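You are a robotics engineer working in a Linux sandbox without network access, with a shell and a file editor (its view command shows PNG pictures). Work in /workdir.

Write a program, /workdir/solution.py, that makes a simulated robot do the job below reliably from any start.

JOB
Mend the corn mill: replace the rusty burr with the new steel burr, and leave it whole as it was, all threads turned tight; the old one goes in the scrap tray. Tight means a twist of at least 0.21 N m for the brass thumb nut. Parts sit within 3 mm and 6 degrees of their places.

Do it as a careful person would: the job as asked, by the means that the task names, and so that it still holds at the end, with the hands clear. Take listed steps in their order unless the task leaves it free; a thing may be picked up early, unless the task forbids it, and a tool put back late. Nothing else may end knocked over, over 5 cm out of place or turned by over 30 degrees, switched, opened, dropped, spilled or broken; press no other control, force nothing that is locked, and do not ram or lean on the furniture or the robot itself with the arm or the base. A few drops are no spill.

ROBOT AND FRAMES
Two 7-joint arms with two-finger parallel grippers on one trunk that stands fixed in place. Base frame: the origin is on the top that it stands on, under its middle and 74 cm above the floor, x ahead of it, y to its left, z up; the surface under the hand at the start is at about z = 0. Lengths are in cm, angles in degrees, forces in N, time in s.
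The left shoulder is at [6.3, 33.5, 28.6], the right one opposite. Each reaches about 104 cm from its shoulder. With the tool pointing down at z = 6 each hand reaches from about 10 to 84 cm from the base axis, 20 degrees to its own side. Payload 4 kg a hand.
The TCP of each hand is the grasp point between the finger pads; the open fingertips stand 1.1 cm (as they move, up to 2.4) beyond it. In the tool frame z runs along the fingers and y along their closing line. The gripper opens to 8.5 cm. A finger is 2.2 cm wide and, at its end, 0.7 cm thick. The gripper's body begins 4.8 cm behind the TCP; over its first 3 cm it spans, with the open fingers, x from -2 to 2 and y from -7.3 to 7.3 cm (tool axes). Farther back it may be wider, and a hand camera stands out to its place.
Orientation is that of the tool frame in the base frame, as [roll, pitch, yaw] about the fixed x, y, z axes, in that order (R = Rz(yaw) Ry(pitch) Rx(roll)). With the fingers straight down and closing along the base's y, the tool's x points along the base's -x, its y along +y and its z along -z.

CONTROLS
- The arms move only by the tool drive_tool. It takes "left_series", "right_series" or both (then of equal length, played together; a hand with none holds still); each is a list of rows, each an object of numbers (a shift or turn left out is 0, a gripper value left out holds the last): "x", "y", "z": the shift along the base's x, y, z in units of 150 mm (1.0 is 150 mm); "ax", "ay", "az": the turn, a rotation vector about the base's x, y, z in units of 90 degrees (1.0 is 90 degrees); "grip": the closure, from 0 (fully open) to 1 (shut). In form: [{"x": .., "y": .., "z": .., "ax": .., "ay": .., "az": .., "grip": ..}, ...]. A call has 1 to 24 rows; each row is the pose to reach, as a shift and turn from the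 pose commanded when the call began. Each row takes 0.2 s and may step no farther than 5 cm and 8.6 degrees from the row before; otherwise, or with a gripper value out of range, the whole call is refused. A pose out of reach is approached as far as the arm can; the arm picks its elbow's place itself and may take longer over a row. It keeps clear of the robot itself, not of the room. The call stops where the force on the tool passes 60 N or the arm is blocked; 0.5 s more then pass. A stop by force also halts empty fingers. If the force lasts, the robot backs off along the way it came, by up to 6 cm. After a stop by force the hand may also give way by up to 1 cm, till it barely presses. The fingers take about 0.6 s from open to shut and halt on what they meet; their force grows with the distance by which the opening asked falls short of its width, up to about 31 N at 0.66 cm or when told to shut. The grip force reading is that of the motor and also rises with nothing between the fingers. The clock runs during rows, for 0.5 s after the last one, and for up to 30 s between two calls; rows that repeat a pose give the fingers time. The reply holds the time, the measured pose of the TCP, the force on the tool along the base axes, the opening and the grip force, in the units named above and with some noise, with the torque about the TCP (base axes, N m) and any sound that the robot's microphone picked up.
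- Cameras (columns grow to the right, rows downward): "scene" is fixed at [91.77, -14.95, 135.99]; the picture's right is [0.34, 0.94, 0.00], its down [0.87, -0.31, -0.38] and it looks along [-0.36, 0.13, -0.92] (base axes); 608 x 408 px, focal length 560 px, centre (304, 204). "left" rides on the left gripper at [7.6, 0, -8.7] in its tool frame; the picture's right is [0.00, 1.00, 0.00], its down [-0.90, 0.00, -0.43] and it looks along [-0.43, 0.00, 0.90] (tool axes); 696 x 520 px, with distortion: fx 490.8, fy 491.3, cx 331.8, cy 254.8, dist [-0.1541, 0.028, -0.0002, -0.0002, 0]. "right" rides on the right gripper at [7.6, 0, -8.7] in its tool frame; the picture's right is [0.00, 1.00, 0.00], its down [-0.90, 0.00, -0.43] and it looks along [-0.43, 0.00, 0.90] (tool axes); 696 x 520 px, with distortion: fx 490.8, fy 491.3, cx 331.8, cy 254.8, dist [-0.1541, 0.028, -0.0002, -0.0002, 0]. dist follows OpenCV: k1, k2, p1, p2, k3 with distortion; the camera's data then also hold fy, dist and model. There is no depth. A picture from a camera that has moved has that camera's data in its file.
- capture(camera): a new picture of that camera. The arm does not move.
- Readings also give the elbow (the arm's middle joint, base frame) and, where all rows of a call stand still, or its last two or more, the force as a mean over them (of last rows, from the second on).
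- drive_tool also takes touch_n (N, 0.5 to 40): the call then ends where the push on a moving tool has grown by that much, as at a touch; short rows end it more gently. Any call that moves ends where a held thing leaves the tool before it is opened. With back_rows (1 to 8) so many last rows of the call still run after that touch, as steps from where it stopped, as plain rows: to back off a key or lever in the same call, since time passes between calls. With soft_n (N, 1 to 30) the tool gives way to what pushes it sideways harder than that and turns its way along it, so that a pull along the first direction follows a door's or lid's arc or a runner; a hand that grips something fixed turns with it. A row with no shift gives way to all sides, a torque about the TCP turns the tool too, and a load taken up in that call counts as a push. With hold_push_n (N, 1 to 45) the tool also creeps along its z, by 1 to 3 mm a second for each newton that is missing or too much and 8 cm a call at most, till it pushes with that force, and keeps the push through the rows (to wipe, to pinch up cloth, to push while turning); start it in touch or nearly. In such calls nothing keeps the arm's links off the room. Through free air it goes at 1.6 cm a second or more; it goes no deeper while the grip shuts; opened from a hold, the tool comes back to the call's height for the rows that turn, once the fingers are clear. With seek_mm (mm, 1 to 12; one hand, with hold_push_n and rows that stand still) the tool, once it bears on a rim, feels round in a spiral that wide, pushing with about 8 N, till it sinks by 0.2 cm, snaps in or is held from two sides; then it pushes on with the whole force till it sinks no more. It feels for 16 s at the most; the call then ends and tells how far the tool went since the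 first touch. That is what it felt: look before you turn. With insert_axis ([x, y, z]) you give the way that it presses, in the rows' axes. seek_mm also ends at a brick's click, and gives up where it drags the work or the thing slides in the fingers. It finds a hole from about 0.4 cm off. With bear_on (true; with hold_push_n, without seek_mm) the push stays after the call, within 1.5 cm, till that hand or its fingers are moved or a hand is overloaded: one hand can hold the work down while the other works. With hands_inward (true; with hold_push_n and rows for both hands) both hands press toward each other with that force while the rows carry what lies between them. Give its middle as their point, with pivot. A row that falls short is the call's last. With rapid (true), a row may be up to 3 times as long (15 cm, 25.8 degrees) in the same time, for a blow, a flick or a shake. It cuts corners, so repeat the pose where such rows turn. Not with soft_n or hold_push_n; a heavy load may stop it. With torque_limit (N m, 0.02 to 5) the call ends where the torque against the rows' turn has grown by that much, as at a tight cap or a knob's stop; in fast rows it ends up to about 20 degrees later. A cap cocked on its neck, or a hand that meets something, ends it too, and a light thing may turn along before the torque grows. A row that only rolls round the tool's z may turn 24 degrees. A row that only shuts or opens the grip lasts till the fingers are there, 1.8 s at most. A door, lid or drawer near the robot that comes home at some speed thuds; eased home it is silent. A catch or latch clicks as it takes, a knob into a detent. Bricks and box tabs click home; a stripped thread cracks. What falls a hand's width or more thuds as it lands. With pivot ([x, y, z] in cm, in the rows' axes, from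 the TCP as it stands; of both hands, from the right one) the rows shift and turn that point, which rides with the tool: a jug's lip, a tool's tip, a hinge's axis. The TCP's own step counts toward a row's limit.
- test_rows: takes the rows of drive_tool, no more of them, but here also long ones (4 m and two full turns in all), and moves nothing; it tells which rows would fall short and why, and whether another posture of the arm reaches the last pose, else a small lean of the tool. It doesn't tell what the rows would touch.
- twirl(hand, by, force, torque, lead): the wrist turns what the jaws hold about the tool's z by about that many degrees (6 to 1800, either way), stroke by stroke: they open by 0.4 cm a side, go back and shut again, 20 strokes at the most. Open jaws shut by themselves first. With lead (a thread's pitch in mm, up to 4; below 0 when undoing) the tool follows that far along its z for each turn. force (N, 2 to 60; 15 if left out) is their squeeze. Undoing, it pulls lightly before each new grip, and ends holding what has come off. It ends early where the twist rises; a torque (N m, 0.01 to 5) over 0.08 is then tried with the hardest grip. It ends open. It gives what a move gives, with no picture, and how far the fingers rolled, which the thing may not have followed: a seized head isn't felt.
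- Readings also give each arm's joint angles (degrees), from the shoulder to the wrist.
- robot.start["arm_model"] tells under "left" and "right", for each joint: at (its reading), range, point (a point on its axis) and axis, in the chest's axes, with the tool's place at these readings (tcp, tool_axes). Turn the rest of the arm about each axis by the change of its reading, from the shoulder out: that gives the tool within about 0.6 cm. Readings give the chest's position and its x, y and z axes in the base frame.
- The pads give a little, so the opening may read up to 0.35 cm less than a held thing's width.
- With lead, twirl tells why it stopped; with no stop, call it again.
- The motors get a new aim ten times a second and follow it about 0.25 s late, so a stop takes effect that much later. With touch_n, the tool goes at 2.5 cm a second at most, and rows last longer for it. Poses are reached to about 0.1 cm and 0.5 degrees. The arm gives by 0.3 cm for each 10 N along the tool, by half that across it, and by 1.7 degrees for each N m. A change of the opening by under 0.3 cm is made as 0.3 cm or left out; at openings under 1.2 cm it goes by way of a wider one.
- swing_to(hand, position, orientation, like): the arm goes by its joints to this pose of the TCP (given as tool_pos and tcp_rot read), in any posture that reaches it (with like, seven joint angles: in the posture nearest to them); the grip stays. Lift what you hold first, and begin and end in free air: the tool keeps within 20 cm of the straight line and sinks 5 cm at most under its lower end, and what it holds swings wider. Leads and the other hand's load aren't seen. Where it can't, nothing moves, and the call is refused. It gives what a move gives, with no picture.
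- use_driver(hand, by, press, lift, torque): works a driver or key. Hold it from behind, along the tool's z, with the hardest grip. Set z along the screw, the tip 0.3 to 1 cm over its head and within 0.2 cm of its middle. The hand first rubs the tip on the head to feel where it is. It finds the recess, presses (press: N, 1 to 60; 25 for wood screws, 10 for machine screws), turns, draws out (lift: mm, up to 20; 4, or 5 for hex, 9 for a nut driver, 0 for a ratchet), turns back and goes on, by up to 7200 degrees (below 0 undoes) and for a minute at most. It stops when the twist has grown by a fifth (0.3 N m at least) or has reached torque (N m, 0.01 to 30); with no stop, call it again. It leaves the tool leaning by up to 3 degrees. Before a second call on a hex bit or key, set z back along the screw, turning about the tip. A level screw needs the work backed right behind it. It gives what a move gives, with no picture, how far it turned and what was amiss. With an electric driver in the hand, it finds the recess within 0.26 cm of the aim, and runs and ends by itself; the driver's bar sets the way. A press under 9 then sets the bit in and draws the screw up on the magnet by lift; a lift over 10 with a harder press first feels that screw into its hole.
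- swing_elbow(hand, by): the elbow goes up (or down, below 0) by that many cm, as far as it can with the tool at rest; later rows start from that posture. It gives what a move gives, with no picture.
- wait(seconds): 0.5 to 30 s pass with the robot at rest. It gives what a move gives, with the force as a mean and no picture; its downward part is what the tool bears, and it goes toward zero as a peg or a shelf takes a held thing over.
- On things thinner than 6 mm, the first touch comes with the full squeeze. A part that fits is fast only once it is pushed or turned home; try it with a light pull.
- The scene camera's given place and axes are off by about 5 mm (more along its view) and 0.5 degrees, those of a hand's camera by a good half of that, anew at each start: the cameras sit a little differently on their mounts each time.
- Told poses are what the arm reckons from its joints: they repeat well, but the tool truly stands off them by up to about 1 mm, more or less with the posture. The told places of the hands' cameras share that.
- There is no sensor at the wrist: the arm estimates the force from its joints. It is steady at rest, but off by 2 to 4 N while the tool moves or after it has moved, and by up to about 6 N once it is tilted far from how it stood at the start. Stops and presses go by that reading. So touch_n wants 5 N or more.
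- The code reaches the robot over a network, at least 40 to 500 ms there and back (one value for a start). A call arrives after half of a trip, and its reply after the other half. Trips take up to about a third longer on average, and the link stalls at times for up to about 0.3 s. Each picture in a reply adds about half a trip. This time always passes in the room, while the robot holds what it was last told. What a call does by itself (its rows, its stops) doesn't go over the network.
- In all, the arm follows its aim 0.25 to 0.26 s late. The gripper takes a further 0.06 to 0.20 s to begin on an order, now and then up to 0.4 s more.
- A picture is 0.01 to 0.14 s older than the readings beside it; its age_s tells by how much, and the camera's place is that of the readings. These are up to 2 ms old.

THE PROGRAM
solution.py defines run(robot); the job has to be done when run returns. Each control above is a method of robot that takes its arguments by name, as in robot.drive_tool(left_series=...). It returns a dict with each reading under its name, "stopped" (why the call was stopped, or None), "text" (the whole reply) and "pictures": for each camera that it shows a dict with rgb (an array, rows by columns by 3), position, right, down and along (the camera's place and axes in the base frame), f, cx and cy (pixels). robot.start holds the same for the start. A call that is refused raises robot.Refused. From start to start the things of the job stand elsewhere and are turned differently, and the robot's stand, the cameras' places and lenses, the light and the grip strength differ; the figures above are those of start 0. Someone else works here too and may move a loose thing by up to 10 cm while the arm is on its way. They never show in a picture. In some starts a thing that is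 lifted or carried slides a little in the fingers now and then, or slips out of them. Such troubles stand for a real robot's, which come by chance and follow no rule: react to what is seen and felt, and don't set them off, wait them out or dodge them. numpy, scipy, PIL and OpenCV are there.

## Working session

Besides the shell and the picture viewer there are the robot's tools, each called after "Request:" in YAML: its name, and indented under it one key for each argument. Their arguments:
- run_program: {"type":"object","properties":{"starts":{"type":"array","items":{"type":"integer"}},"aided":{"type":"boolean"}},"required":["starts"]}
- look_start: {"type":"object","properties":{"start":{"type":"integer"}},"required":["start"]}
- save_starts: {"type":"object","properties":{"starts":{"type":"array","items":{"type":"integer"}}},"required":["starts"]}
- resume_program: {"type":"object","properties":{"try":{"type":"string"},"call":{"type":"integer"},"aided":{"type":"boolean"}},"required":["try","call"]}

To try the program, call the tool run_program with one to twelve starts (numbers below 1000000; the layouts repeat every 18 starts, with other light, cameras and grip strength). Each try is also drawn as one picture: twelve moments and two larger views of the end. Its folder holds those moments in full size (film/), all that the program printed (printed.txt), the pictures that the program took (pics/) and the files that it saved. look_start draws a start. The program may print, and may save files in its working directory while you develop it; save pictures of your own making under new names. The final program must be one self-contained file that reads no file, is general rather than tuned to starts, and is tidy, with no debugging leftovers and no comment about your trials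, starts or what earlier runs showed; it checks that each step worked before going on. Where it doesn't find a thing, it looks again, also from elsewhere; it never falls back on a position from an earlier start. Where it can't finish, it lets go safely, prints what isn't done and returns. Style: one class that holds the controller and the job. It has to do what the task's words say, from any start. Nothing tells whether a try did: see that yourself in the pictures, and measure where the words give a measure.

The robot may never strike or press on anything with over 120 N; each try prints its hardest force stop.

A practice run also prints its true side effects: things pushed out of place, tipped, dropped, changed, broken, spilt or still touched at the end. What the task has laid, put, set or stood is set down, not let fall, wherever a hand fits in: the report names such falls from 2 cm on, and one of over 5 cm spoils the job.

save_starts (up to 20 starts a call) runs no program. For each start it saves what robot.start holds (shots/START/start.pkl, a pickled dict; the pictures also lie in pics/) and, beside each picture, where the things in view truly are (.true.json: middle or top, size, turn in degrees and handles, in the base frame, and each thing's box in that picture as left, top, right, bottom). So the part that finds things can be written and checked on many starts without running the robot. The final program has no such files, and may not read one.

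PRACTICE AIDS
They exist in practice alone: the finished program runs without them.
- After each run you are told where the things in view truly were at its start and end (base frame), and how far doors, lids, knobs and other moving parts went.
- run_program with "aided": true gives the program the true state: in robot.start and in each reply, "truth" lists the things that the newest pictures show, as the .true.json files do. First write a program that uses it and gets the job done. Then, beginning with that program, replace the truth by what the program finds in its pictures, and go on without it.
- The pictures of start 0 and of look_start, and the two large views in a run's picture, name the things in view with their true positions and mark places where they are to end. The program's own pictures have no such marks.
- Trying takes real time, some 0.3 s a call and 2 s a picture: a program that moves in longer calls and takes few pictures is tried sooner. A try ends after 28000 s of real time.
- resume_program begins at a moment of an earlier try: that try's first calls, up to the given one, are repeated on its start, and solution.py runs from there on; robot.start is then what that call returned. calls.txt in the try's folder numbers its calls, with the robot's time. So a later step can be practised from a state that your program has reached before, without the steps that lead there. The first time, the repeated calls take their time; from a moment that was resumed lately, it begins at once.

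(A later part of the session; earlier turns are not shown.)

Request:
run_program:
  starts: [100,101,102,103,104,106,109,110]
  aided: true

```text
start 100: the program ran to its end; ended at 684 s after 479 calls; force stops 2, the hardest at 94 N; side effects: cm crank was dropped, not set down; cm burr old was dropped, not set down; cm hopper was dropped, not set down; cm nut was dropped, not set down; cm burr was dropped, not set down; picture: runs/028_start100/film.png
truly, at the start (base frame, cm): steel burr middle [26.2, -12.5, 1.1], turned -32.0 degrees; mill hopper middle [17.0, -17.0, 10.0], turned 90.0 degrees; mill crank middle [17.0, -12.1, 16.7], turned 90.0 degrees; brass thumb nut middle [17.0, -17.0, 16.5], turned 90.0 degrees; rusty burr middle [17.0, -17.0, 7.3], turned 90.0 degrees; scrap top [14.6, 9.8, 0.4], turned -79.0 degrees
truly, at the end (base frame, cm): steel burr middle [17.0, -17.0, 7.3], turned 90.0 degrees; mill hopper middle [26.1, -2.1, 3.8], turned 150.0 degrees; mill crank middle [26.5, -32.7, 2.7], turned -30.0 degrees; brass thumb nut middle [-2.0, -13.9, 0.9], turned -102.0 degrees; rusty burr middle [14.6, 9.9, 1.5], turned 100.0 degrees; scrap top [14.6, 9.8, 0.4], turned -79.0 degrees; scrap tray middle [14.6, 9.8, 1.3], turned -79.0 degrees; leaflet middle [-22.0, -7.6, 13.3], turned 80.0 degrees
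t136 Trouble: dropped nut
t170 RESULT nut True  39s [([-2.0, -13.9, 0.9], 0)]
t186 Trouble: dropped crank
t214 Trouble: the fingers did not close on the crank
t259 Trouble: stopped in row 18 (left hand): the arm was blocked (hand on something outside); the commanded pose is now the measured one
t310 Trouble: stopped in row 9 (left hand): the force on the tool passed its limit at 60 N (the readings are from after the stop); the commanded pose is now the measured one
t361 Trouble: stopped in row 10 (left hand): the force on the tool passed its limit at 94 N (the readings are from after the stop); the commanded pose is now the measured one
t368 Trouble: the arm fell short
t372 Trouble: the crank has slipped out of the fingers
t440 RESULT crank True  270s [([26.5, -32.7, 2.7], 0)]
t458 Trouble: dropped hopper
t483 Trouble: the hopper has slipped out of the fingers
t511 RESULT hopper True  71s [([26.1, -2.1, 3.8], 0)]
t528 Trouble: dropped rusty burr
t570 Trouble: the rusty burr has slipped out of the fingers
t618 RESULT rusty burr True  106s [([14.6, 9.9, 1.5], 0)]
t640 Trouble: dropped steel burr
t684 RESULT steel burr True  66s [([17.0, -17.0, 7.3], 0)]
t684 end

start 101: the program ran to its end; ended at 603 s after 389 calls; force stops 0; side effects: cm burr old was dropped, not set down; cm crank was dropped, not set down; cm hopper was dropped, not set down; cm nut was dropped, not set down; picture: runs/028_start101/film.png
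truly, at the start (base frame, cm): steel burr middle [48.0, -36.3, 1.1], turned 92.0 degrees; mill hopper middle [43.0, -27.0, 10.0], turned 0.0 degrees; mill crank middle [47.9, -27.0, 16.7], turned 0.0 degrees; brass thumb nut middle [43.0, -27.0, 16.5], turned 0.0 degrees; rusty burr middle [43.0, -27.0, 7.3], turned 0.0 degrees; scrap top [70.1, -22.5, 0.4], turned 34.0 degrees; leaflet middle [49.8, 13.7, 13.3], turned 18.0 degrees
truly, at the end (base frame, cm): steel burr middle [43.0, -27.0, 7.3], turned 60.0 degrees; mill hopper middle [32.0, -12.1, 3.8], turned -136.0 degrees; mill crank middle [66.8, -19.3, 3.9], turned 52.0 degrees; brass thumb nut middle [47.9, -14.1, 0.9], turned -154.0 degrees; rusty burr middle [70.6, -23.5, 1.5], turned 30.0 degrees; scrap top [70.7, -23.5, 0.4], turned 30.0 degrees; scrap tray middle [70.7, -23.5, 1.3], turned 30.0 degrees; leaflet middle [49.8, 13.7, 13.3], turned 18.0 degrees
t138 Trouble: dropped nut
t181 RESULT nut True  47s [([47.9, -14.1, 0.9], 0)]
t207 Trouble: dropped crank
t243 Trouble: the fingers did not close on the crank
t264 Trouble: the fingers did not close on the crank
t279 Trouble: the crank has moved
t292 Trouble: the fingers did not close on the crank
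t316 Trouble: the fingers did not close on the crank
t370 Trouble: the arm finds no way there
t381 Trouble: the crank is nowhere to be seen
t406 Trouble: the fingers did not close on the crank
t409 RESULT crank False  228s [([66.7, -19.4, 4.0], 50)]
t425 Trouble: dropped hopper
t488 RESULT hopper True  79s [([32.0, -12.1, 3.8], 0)]
t506 Trouble: dropped rusty burr
t576 RESULT rusty burr True  87s [([70.6, -23.5, 1.5], 0)]
t602 RESULT steel burr True not dropped 27s [([43.0, -27.0, 7.3], 0)]
t602 end

start 102: the program ran to its end; ended at 516 s after 334 calls; force stops 0; side effects: cm hopper on the floor; cm burr was dropped, not set down; cm nut was dropped, not set down; cm crank was dropped, not set down; cm burr old was dropped, not set down; cm hopper was dropped, not set down; picture: runs/028_start102/film.png
truly, at the start (base frame, cm): steel burr middle [57.8, -24.3, 1.1], turned 36.0 degrees; mill hopper middle [43.0, -27.0, 10.0], turned 0.0 degrees; mill crank middle [47.9, -27.0, 16.7], turned 0.0 degrees; brass thumb nut middle [43.0, -27.0, 16.5], turned 0.0 degrees; rusty burr middle [43.0, -27.0, 7.3], turned 0.0 degrees; scrap top [72.1, -31.9, 0.4], turned -21.0 degrees; leaflet middle [44.4, 8.6, 13.3], turned -19.0 degrees
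truly, at the end (base frame, cm): steel burr middle [43.0, -27.0, 7.3], turned 60.0 degrees; mill hopper middle [-91.6, -103.8, -70.2], turned -121.0 degrees; mill crank middle [61.0, -16.9, 2.7], turned 180.0 degrees; brass thumb nut middle [45.5, -12.6, 0.9], turned -168.0 degrees; rusty burr middle [72.1, -31.9, 1.5], turned 0.0 degrees; scrap top [72.1, -31.9, 0.4], turned -21.0 degrees; scrap tray middle [72.1, -31.9, 1.3], turned -21.0 degrees; leaflet middle [44.4, 8.6, 13.3], turned -19.0 degrees
t132 Trouble: dropped nut
t165 RESULT nut True  36s [([46.0, -14.1, 0.9], 0)]
t182 Trouble: dropped crank
t258 RESULT crank True  94s [([61.0, -16.9, 2.7], 0)]
t277 Trouble: dropped hopper
t328 Trouble: the arm finds no way there
t337 Trouble: the hopper is nowhere to be seen
t403 Trouble: the arm finds no way there
t412 Trouble: the hopper is nowhere to be seen
t412 Trouble: the hopper is nowhere to be seen
t412 Trouble: the hopper is nowhere to be seen
t412 Trouble: the hopper is nowhere to be seen
t412 Trouble: the hopper is nowhere to be seen
t412 Trouble: the hopper is nowhere to be seen
t412 RESULT hopper False  154s [([-91.6, -103.8, -70.2], 0)]
t430 Trouble: dropped rusty burr
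t464 RESULT rusty burr True  52s [([72.1, -31.9, 1.5], 0)]
t478 Trouble: dropped steel burr
t516 RESULT steel burr True  52s [([43.0, -27.0, 7.3], 0)]
t516 end

start 103: the program ran to its end; ended at 865 s after 781 calls; force stops 0; side effects: cm hopper on the floor; cm crank on the floor; cm burr old was dropped, not set down; cm nut was dropped, not set down; cm crank was dropped, not set down; cm hopper was dropped, not set down; picture: runs/028_start103/film.png
truly, at the start (base frame, cm): steel burr middle [21.0, -2.7, 1.1], turned 166.0 degrees; mill hopper middle [17.0, -17.0, 10.0], turned 90.0 degrees; mill crank middle [17.0, -12.1, 16.7], turned 90.0 degrees; brass thumb nut middle [17.0, -17.0, 16.5], turned 90.0 degrees; rusty burr middle [17.0, -17.0, 7.3], turned 90.0 degrees; scrap top [16.3, 15.7, 0.4], turned 77.0 degrees
truly, at the end (base frame, cm): steel burr middle [17.0, -17.0, 7.3], turned 150.0 degrees; brass thumb nut middle [-4.2, -16.1, 0.9], turned 54.0 degrees; rusty burr middle [16.2, 15.9, 1.5], turned 20.0 degrees; scrap top [16.3, 15.7, 0.4], turned 77.0 degrees; scrap tray middle [16.3, 15.7, 1.3], turned 77.0 degrees; leaflet middle [-17.0, -30.6, 13.3], turned 104.0 degrees
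t150 Trouble: dropped nut
t208 RESULT nut True  64s [([-4.2, -16.1, 0.9], 0)]
t228 Trouble: dropped crank
t253 Trouble: the arm finds no way there
t266 Trouble: the arm finds no way there
t297 Trouble: the arm finds no way there
t310 Trouble: the arm finds no way there
t360 Trouble: the crank is nowhere to be seen
t390 Trouble: the arm finds no way there
t403 Trouble: the arm finds no way there
t435 Trouble: the arm finds no way there
t450 Trouble: the arm finds no way there
t492 Trouble: the crank is nowhere to be seen
t496 Trouble: the crank is nowhere to be seen
t496 Trouble: the crank is nowhere to be seen
t496 Trouble: the crank is nowhere to be seen
t496 Trouble: the crank is nowhere to be seen
t496 Trouble: the crank is nowhere to be seen
t496 RESULT crank False  289s []
t518 Trouble: dropped hopper
t536 Trouble: the arm finds no way there
t587 Trouble: the arm finds no way there
t602 Trouble: the arm finds no way there
t625 Trouble: the hopper is nowhere to be seen
t645 Trouble: the arm finds no way there
t693 Trouble: the arm finds no way there
t709 Trouble: the arm finds no way there
t732 Trouble: the hopper is nowhere to be seen
t736 Trouble: the hopper is nowhere to be seen
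t736 Trouble: the hopper is nowhere to be seen
t736 Trouble: the hopper is nowhere to be seen
t736 Trouble: the hopper is nowhere to be seen
t736 Trouble: the hopper is nowhere to be seen
t736 RESULT hopper False  240s []
t754 Trouble: dropped rusty burr
t799 RESULT rusty burr True  63s [([16.2, 15.9, 1.5], 0)]
t818 Trouble: dropped steel burr
t864 RESULT steel burr True  66s [([17.0, -17.0, 7.3], 0)]
t864 end

start 104: the program ran to its end; ended at 475 s after 314 calls; force stops 0; side effects: cm hopper was dropped, not set down; cm burr old was dropped, not set down; cm nut was dropped, not set down; cm burr was dropped, not set down; cm crank was dropped, not set down; picture: runs/028_start104/film.png
truly, at the start (base frame, cm): steel burr middle [53.5, -34.3, 1.1], turned -46.0 degrees; mill hopper middle [43.0, -27.0, 10.0], turned 0.0 degrees; mill crank middle [47.9, -27.0, 16.7], turned 0.0 degrees; brass thumb nut middle [43.0, -27.0, 16.5], turned 0.0 degrees; rusty burr middle [43.0, -27.0, 7.3], turned 0.0 degrees; scrap top [68.0, -16.9, 0.4], turned 137.0 degrees; leaflet middle [44.4, 15.5, 13.3], turned 10.0 degrees; scrap tray middle [68.0, -16.9, 1.3], turned 137.0 degrees
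truly, at the end (base frame, cm): 
t132 Trouble: dropped nut
t216 RESULT nut True  88s [([47.9, -14.0, 0.9], 0)]
t238 Trouble: dropped crank
t279 RESULT crank True  64s []
t296 Trouble: dropped hopper
t371 RESULT hopper True  91s []
t389 Trouble: dropped rusty burr
t422 RESULT rusty burr True  51s []
t437 Trouble: dropped steel burr
t475 RESULT steel burr True  53s []
t475 end

start 106: the program ran to its end; ended at 414 s after 291 calls; force stops 0; side effects: cm burr old was dropped, not set down; cm burr was dropped, not set down; cm crank was dropped, not set down; cm hopper was dropped, not set down; cm nut was dropped, not set down; picture: runs/028_start106/film.png
truly, at the start (base frame, cm): steel burr middle [24.5, 6.1, 1.1], turned 136.0 degrees; mill hopper middle [17.0, -7.0, 10.0], turned 90.0 degrees; mill crank middle [17.0, -2.1, 16.7], turned 90.0 degrees; brass thumb nut middle [17.0, -7.0, 16.5], turned 90.0 degrees; rusty burr middle [17.0, -7.0, 7.3], turned 90.0 degrees; scrap top [13.1, 18.6, 0.4], turned 91.0 degrees
truly, at the end (base frame, cm): steel burr middle [17.0, -7.0, 7.3], turned 150.0 degrees; mill hopper middle [16.6, -49.5, 5.0], turned 149.0 degrees; mill crank middle [-13.3, -20.8, 1.7], turned -112.0 degrees; brass thumb nut middle [4.2, -14.1, 0.9], turned -112.0 degrees; rusty burr middle [13.1, 18.6, 1.5], turned 50.0 degrees; scrap top [13.1, 18.6, 0.4], turned 91.0 degrees; scrap tray middle [13.1, 18.6, 1.3], turned 91.0 degrees; leaflet middle [-23.4, -1.3, 13.3], turned 95.0 degrees
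t140 Trouble: dropped nut
t198 RESULT nut True  64s [([4.2, -14.1, 0.9], 0)]
t217 Trouble: dropped crank
t239 Trouble: the arm finds no way there
t240 Trouble: the arm finds no way there
t241 Trouble: the arm finds no way there
t242 Trouble: the arm finds no way there
t243 Trouble: the arm finds no way there
t244 Trouble: the arm finds no way there
t245 Trouble: the arm finds no way there
t245 RESULT crank False  47s [([-13.3, -20.8, 1.7], 78)]
t263 Trouble: dropped hopper
t289 Trouble: the arm finds no way there
t291 Trouble: the arm finds no way there
t294 Trouble: the arm finds no way there
t296 Trouble: the arm finds no way there
t299 Trouble: the arm finds no way there
t301 Trouble: the arm finds no way there
t304 Trouble: the arm finds no way there
t304 RESULT hopper False  58s [([16.6, -49.5, 5.0], 67)]
t322 Trouble: dropped rusty burr
t360 RESULT rusty burr True  57s [([13.1, 18.6, 1.5], 0)]
t376 Trouble: dropped steel burr
t414 RESULT steel burr True  54s [([17.0, -7.0, 7.3], 0)]
t414 end

start 109: the program ran to its end; ended at 637 s after 409 calls; force stops 0; side effects: cm burr was dropped, not set down; cm burr old was dropped, not set down; cm hopper was dropped, not set down; cm nut was dropped, not set down; cm crank was dropped, not set down; picture: runs/028_start109/film.png
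truly, at the start (base frame, cm): steel burr middle [50.7, -37.2, 1.1], turned 46.0 degrees; mill hopper middle [43.0, -27.0, 10.0], turned 0.0 degrees; mill crank middle [47.9, -27.0, 16.7], turned 0.0 degrees; brass thumb nut middle [43.0, -27.0, 16.5], turned 0.0 degrees; rusty burr middle [43.0, -27.0, 7.3], turned 0.0 degrees; scrap top [69.5, -23.3, 0.4], turned -31.0 degrees; leaflet middle [46.1, 15.1, 13.3], turned 12.0 degrees
truly, at the end (base frame, cm): steel burr middle [42.9, -27.0, 7.3], turned -180.0 degrees; mill hopper middle [33.8, -10.1, 3.8], turned 30.0 degrees; mill crank middle [58.6, -15.7, 2.7], turned 62.0 degrees; brass thumb nut middle [50.0, -4.0, 0.9], turned -123.0 degrees; rusty burr middle [69.9, -23.7, 1.5], turned -30.0 degrees; scrap top [70.1, -23.5, 0.4], turned -34.0 degrees; scrap tray middle [70.1, -23.5, 1.3], turned -34.0 degrees; leaflet middle [46.1, 15.1, 13.3], turned 12.0 degrees
t133 Trouble: dropped nut
t176 RESULT nut True  48s [([50.0, -4.0, 0.9], 0)]
t201 Trouble: dropped crank
t259 RESULT crank True  83s [([58.6, -15.7, 2.7], 0)]
t277 Trouble: dropped hopper
t308 RESULT hopper True  48s [([33.8, -10.1, 3.8], 0)]
t326 Trouble: dropped rusty burr
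t360 RESULT rusty burr True  52s [([69.9, -23.7, 1.5], 180)]
t377 Trouble: dropped steel burr
t401 Trouble: the steel burr has moved
t564 Trouble: the steel burr will not stand
t636 RESULT steel burr True  276s [([42.9, -27.0, 7.3], 0)]
t636 end

start 110: the program ran to its end; ended at 597 s after 379 calls; force stops 0; side effects: cm nut was dropped, not set down; cm hopper was dropped, not set down; cm burr was dropped, not set down; cm crank was dropped, not set down; cm burr old was dropped, not set down; picture: runs/028_start110/film.png
truly, at the start (base frame, cm): steel burr middle [40.7, 13.4, 1.1], turned -77.0 degrees; mill hopper middle [49.5, 4.2, 10.0], turned 45.0 degrees; mill crank middle [53.0, 7.7, 16.7], turned 45.0 degrees; brass thumb nut middle [49.5, 4.2, 16.5], turned 45.0 degrees; rusty burr middle [49.5, 4.2, 7.3], turned 45.0 degrees; scrap top [68.2, 19.8, 0.4], turned 69.0 degrees; leaflet middle [21.5, 17.8, 13.3], turned 41.0 degrees
truly, at the end (base frame, cm): steel burr middle [49.5, 4.3, 7.3], turned 45.0 degrees; mill hopper middle [32.3, -8.1, 3.8], turned -130.0 degrees; mill crank middle [43.4, 26.1, 2.7], turned 130.0 degrees; brass thumb nut middle [35.2, 5.8, 0.9], turned -59.0 degrees; rusty burr middle [68.3, 19.8, 1.5], turned 20.0 degrees; scrap top [68.2, 19.8, 0.4], turned 69.0 degrees; scrap tray middle [68.2, 19.8, 1.3], turned 69.0 degrees; leaflet middle [21.0, 18.4, 13.3], turned 40.0 degrees
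t160 Trouble: dropped nut
t210 RESULT nut True  54s [([35.2, 5.8, 0.9], 0)]
t246 Trouble: dropped crank
t274 Trouble: the arm finds no way there
t281 Trouble: the arm finds no way there
t288 Trouble: the arm finds no way there
t294 Trouble: the arm finds no way there
t301 Trouble: the arm finds no way there
t308 Trouble: the arm finds no way there
t315 Trouble: the arm finds no way there
t315 RESULT crank False  105s [([43.4, 26.1, 2.7], 0)]
t335 Trouble: dropped hopper
t419 RESULT hopper True  104s [([34.3, -6.6, 3.8], 0)]
t443 Trouble: dropped rusty burr
t526 RESULT rusty burr True  107s [([68.3, 19.8, 1.5], 0)]
t548 Trouble: dropped steel burr
t596 RESULT steel burr True  70s [([49.5, 4.3, 7.3], 0)]
t596 end
```

```bash
cd /workdir; grep -n "DROP crank" runs/028_start110/trace.txt; awk '/DROP crank/{f=1} f{print; n++} n>45{exit}' runs/028_start110/trace.txt | cut -c1-260
```

```text
117:   DROP crank row 5 49.06 18.64 30.00 164.98 -4.38 0.08
   DROP crank row 5 49.06 18.64 30.00 164.98 -4.38 0.08
86 t244 lay_aside.carry_aside.carry.travel.move._series2:crank  [48.98 18.64 18.07 | 165 -4.7 0.2] F2 -0 1 Mz-0.18 w2.44 J40 62 -46 38 44 89 98 e49  ['heard: thud']
87 t246 lay_aside.carry_aside.carry.travel.move._series2.jaws:crank  [48.99 18.62 18.04 | 165 -4.6 0.2] F1 -0 -0 Mz-0.14 w0.0 J40 62 -46 38 44 89 98 e49  
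!!! Trouble: dropped crank
88 t248 recover.jaws  [48.99 18.62 18.03 | 165 -4.6 0.2] F1 -0 -0 Mz-0.14 w0.99 J40 62 -46 38 44 89 98 e49  
89 t249 recover.move  [48.97 18.68 25.07 | 165 -4.5 0.1] F1 1 0 Mz-0.3 w0.99 J44 61 -45 25 43 100 104 e50  
90 t253 lay_aside.set_right.awkward.where.look_down_on.travel.move:crank  [44.38 2.78 31.47 | 83 35.0 -0.2] F1 4 1 Mz-0.19 w8.47 J-15 28 -62 96 0 44 45 e66  
91 PIC lay_aside.set_right.awkward.where.look_down_on:crank
      fit crank [46.58 22.36 0.00] yaw 130.5 tilt 0.0 e0.92 c1.00 ERR 0.03 0.01 0.00 yaw 0.5 true tilt 0
92 t259 lay_aside.set_right.awkward.where.glimpse.look_down_on.travel.move:crank  [43.20 20.05 18.62 | 88 20.0 -0.2] F0 2 2 Mz-0.19 w8.47 J31 46 -37 72 19 52 24 e58  
93 PIC lay_aside.set_right.awkward.where.glimpse.look_down_on:crank
      fit crank [46.60 22.29 0.00] yaw 130.2 tilt 0.0 e0.91 c1.00 ERR 0.05 -0.06 0.00 yaw 0.2 true tilt 0
    test lay_aside.set_right.awkward.reach_cost.way_over.reachable:crank right hand would fall short: row 2, 3, 4 (row 2: joint 6 at its end (1 is at the shoulder); short by 19.5 cm and 30.0 degrees; no clear posture reaches the last pose from here)
    test lay_aside.set_right.awkward.reach_cost.way_over.reachable:crank right hand would fall short: row 2, 3, 4, 5, 6, 7 (row 2: joint 4 at its end (1 is at the shoulder); short by 1.2 cm and 6.0 degrees; no clear posture reaches the last pose from here)
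    test lay_aside.set_right.awkward.reach_cost.way_over.reachable:crank right hand would fall short: row 1, 2, 3, 4, 5 (row 1: joint 4 at its end (1 is at the shoulder); short by 2.8 cm and 13.0 degrees; no clear posture reaches the last pose from here)
    test lay_aside.set_right.awkward.reach_cost.way_over.reachable:crank right hand would fall short: row 3, 4, 5, 6 (row 3: joint 6 at its end (1 is at the shoulder); short by 5.4 cm and 15.0 degrees; no clear posture reaches the last pose from here)
    test lay_aside.set_right.awkward.reach_cost.way_over.reachable:crank right hand would fall short: row 2, 3, 4, 5, 6 (row 2: joint 4 at its end (1 is at the shoulder); short by 6.1 cm and 56.0 degrees; no clear posture reaches the last pose from here)
    test lay_aside.set_right.awkward.reach_cost.way_over.reachable:crank right hand would fall short: row 3, 4, 5, 6, 7, 8 (row 3: joint 4 at its end (1 is at the shoulder); short by 2.7 cm and 29.0 degrees; no clear posture reaches the last pose from here)
    test lay_aside.take.set_right.awkward.reach_cost.way_over.reachable:crank right hand would fall short: row 2, 3, 4 (row 2: joint 6 at its end (1 is at the shoulder); short by 19.5 cm and 30.0 degrees; no clear posture reaches the last pose from here)
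    test lay_aside.take.set_right.awkward.reach_cost.way_over.reachable:crank right hand would fall short: row 2, 3, 4, 5, 6, 7 (row 2: joint 4 at its end (1 is at the shoulder); short by 1.2 cm and 6.0 degrees; no clear posture reaches the last pose from here
    test lay_aside.take.set_right.awkward.reach_cost.way_over.reachable:crank right hand would fall short: row 1, 2, 3, 4, 5 (row 1: joint 4 at its end (1 is at the shoulder); short by 2.8 cm and 13.0 degrees; no clear posture reaches the last pose from here)
    test lay_aside.take.set_right.awkward.reach_cost.way_over.reachable:crank right hand would fall short: row 3, 4, 5, 6 (row 3: joint 6 at its end (1 is at the shoulder); short by 5.4 cm and 15.0 degrees; no clear posture reaches the last pose from here)
    test lay_aside.take.set_right.awkward.reach_cost.way_over.reachable:crank right hand would fall short: row 2, 3, 4, 5, 6 (row 2: joint 4 at its end (1 is at the shoulder); short by 6.1 cm and 56.0 degrees; no clear posture reaches the last pose from here)
    test lay_aside.take.set_right.awkward.reach_cost.way_over.reachable:crank right hand would fall short: row 3, 4, 5, 6, 7, 8 (row 3: joint 4 at its end (1 is at the shoulder); short by 2.7 cm and 29.0 degrees; no clear posture reaches the last pose from her
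94 t270 lay_aside.take.reach_for.travel.regroup.move:crank  [44.70 16.04 40.97 | 88 20.3 -0.3] F1 2 2 Mz0.09 w8.47 J31 38 -39 43 14 87 30 e62  
95 t274 lay_aside.take.reach_for.travel.regroup.swing_over:crank swing_to [55.11 9.96 46.07 | 42 25.0 0.0] F-0 2 -1 Mz-0.34 w8.47 J50 32 24 40 -16 84 7 e64  
!!! Trouble: the arm finds no way there
    test lay_aside.set_right.awkward.reach_cost.way_over.reachable:crank right hand would fall short: row 1, 2, 3 (row 1: joint 4 at its end (1 is at the shoulder); short by 24.9 cm and 48.0 degrees; no clear posture reaches the last pose from here)
    test lay_aside.set_right.awkward.reach_cost.way_over.reachable:crank right hand would fall short: row 1, 2, 3, 4 (row 1: joint 4 at its end (1 is at the shoulder); short by 7.5 cm and 12.0 degrees; no clear posture reaches the last pose from here)
    test lay_aside.set_right.awkward.reach_cost.way_over.reachable:crank right hand would fall short: row 2, 3, 4 (row 2: joint 6 at its end (1 is at the shoulder); short by 26.9 cm and 31.0 degrees; no clear posture reaches the last pose from here)
    test lay_aside.set_right.awkward.reach_cost.way_over.reachable:crank right hand would fall short: row 2, 3, 4, 5 (row 2: joint 4 at its end (1 is at the shoulder); short by 6.3 cm and 36.0 degrees; no clear posture reaches the last pose from here)
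    test lay_aside.set_right.awkward.reach_cost.way_over.reachable:crank right hand would fall short: row 3, 4, 5, 6 (row 3: joint 6 at its end (1 is at the shoulder); short by 9.3 cm and 32.0 degrees; no clear posture reaches the last pose from here)
    test lay_aside.set_right.awkward.reach_cost.way_over.reachable:crank right hand would fall short: row 1, 2, 3, 4, 5, 6 (row 1: joint 4 at its end (1 is at the shoulder); short by 1.2 cm and 7.0 degrees; no clear posture reaches the last pose from here)
    test lay_aside.take.set_right.awkward.reach_cost.way_over.reachable:crank right hand would fall short: row 1, 2, 3 (row 1: joint 4 at its end (1 is at the shoulder); short by 24.9 cm and 48.0 degrees; no clear posture reaches the last pose from here)
    test lay_aside.take.set_right.awkward.reach_cost.way_over.reachable:crank right hand would fall short: row 1, 2, 3, 4 (row 1: joint 4 at its end (1 is at the shoulder); short by 7.5 cm and 12.0 degrees; no clear posture reaches the last pose from here)
    test lay_aside.take.set_right.awkward.reach_cost.way_over.reachable:crank right hand would fall short: row 2, 3, 4 (row 2: joint 6 at its end (1 is at the shoulder); short by 26.9 cm and 31.0 degrees; no clear posture reaches the last pose from here)
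    test lay_aside.take.set_right.awkward.reach_cost.way_over.reachable:crank right hand would fall short: row 2, 3, 4, 5 (row 2: joint 4 at its end (1 is at the shoulder); short by 6.3 cm and 36.0 degrees; no clear posture reaches the last pose from here)
    test lay_aside.take.set_right.awkward.reach_cost.way_over.reachable:crank right hand would fall short: row 3, 4, 5, 6 (row 3: joint 6 at its end (1 is at the shoulder); short by 9.3 cm and 32.0 degrees; no clear posture reaches the last pose from here)
    test lay_aside.take.set_right.awkward.reach_cost.way_over.reachable:crank right hand would fall short: row 1, 2, 3, 4, 5, 6 (row 1: joint 4 at its end (1 is at the shoulder); short by 1.2 cm and 7.0 degrees; no clear posture reaches the last pose from here
96 t281 lay_aside.take.reach_for.travel.regroup.swing_over:crank swing_to [55.11 9.96 46.02 | 42 24.9 0.0] F-1 2 -0 Mz-0.32 w8.47 J50 32 24 40 -16 84 7 e64  
!!! Trouble: the arm finds no way there
    test lay_aside.set_right.awkward.reach_cost.way_over.reachable:crank right hand would fall short: row 1, 2, 3 (row 1: joint 4 at its end (1 is at the shoulder); short by 24.9 cm and 48.0 degrees; no clear posture reaches the last pose from here)
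    test lay_aside.set_right.awkward.reach_cost.way_over.reachable:crank right hand would fall short: row 1, 2, 3, 4 (row 1: joint 4 at its end (1 is at the shoulder); short by 7.4 cm and 12.0 degrees; no clear posture reaches the last pose from here)
    test lay_aside.set_right.awkward.reach_cost.way_over.reachable:crank right hand would fall short: row 2, 3, 4 (row 2: joint 6 at its end (1 is at the shoulder); short by 26.1 cm and 32.0 degrees; no clear posture reaches the last pose from here)
    test lay_aside.set_right.awkward.reach_cost.way_over.reachable:crank right hand would fall short: row 2, 3, 4, 5 (row 2: joint 4 at its end (1 is at the shoulder); short by 6.3 cm and 36.0 degrees; no clear posture reaches the last pose from here)
    test lay_aside.set_right.awkward.reach_cost.way_over.reachable:crank right hand would fall short: row 3, 4, 5, 6 (row 3: joint 6 at its end (1 is at the shoulder); short by 9.3 cm and 32.0 degrees; no clear posture reaches the last pose from here)
```

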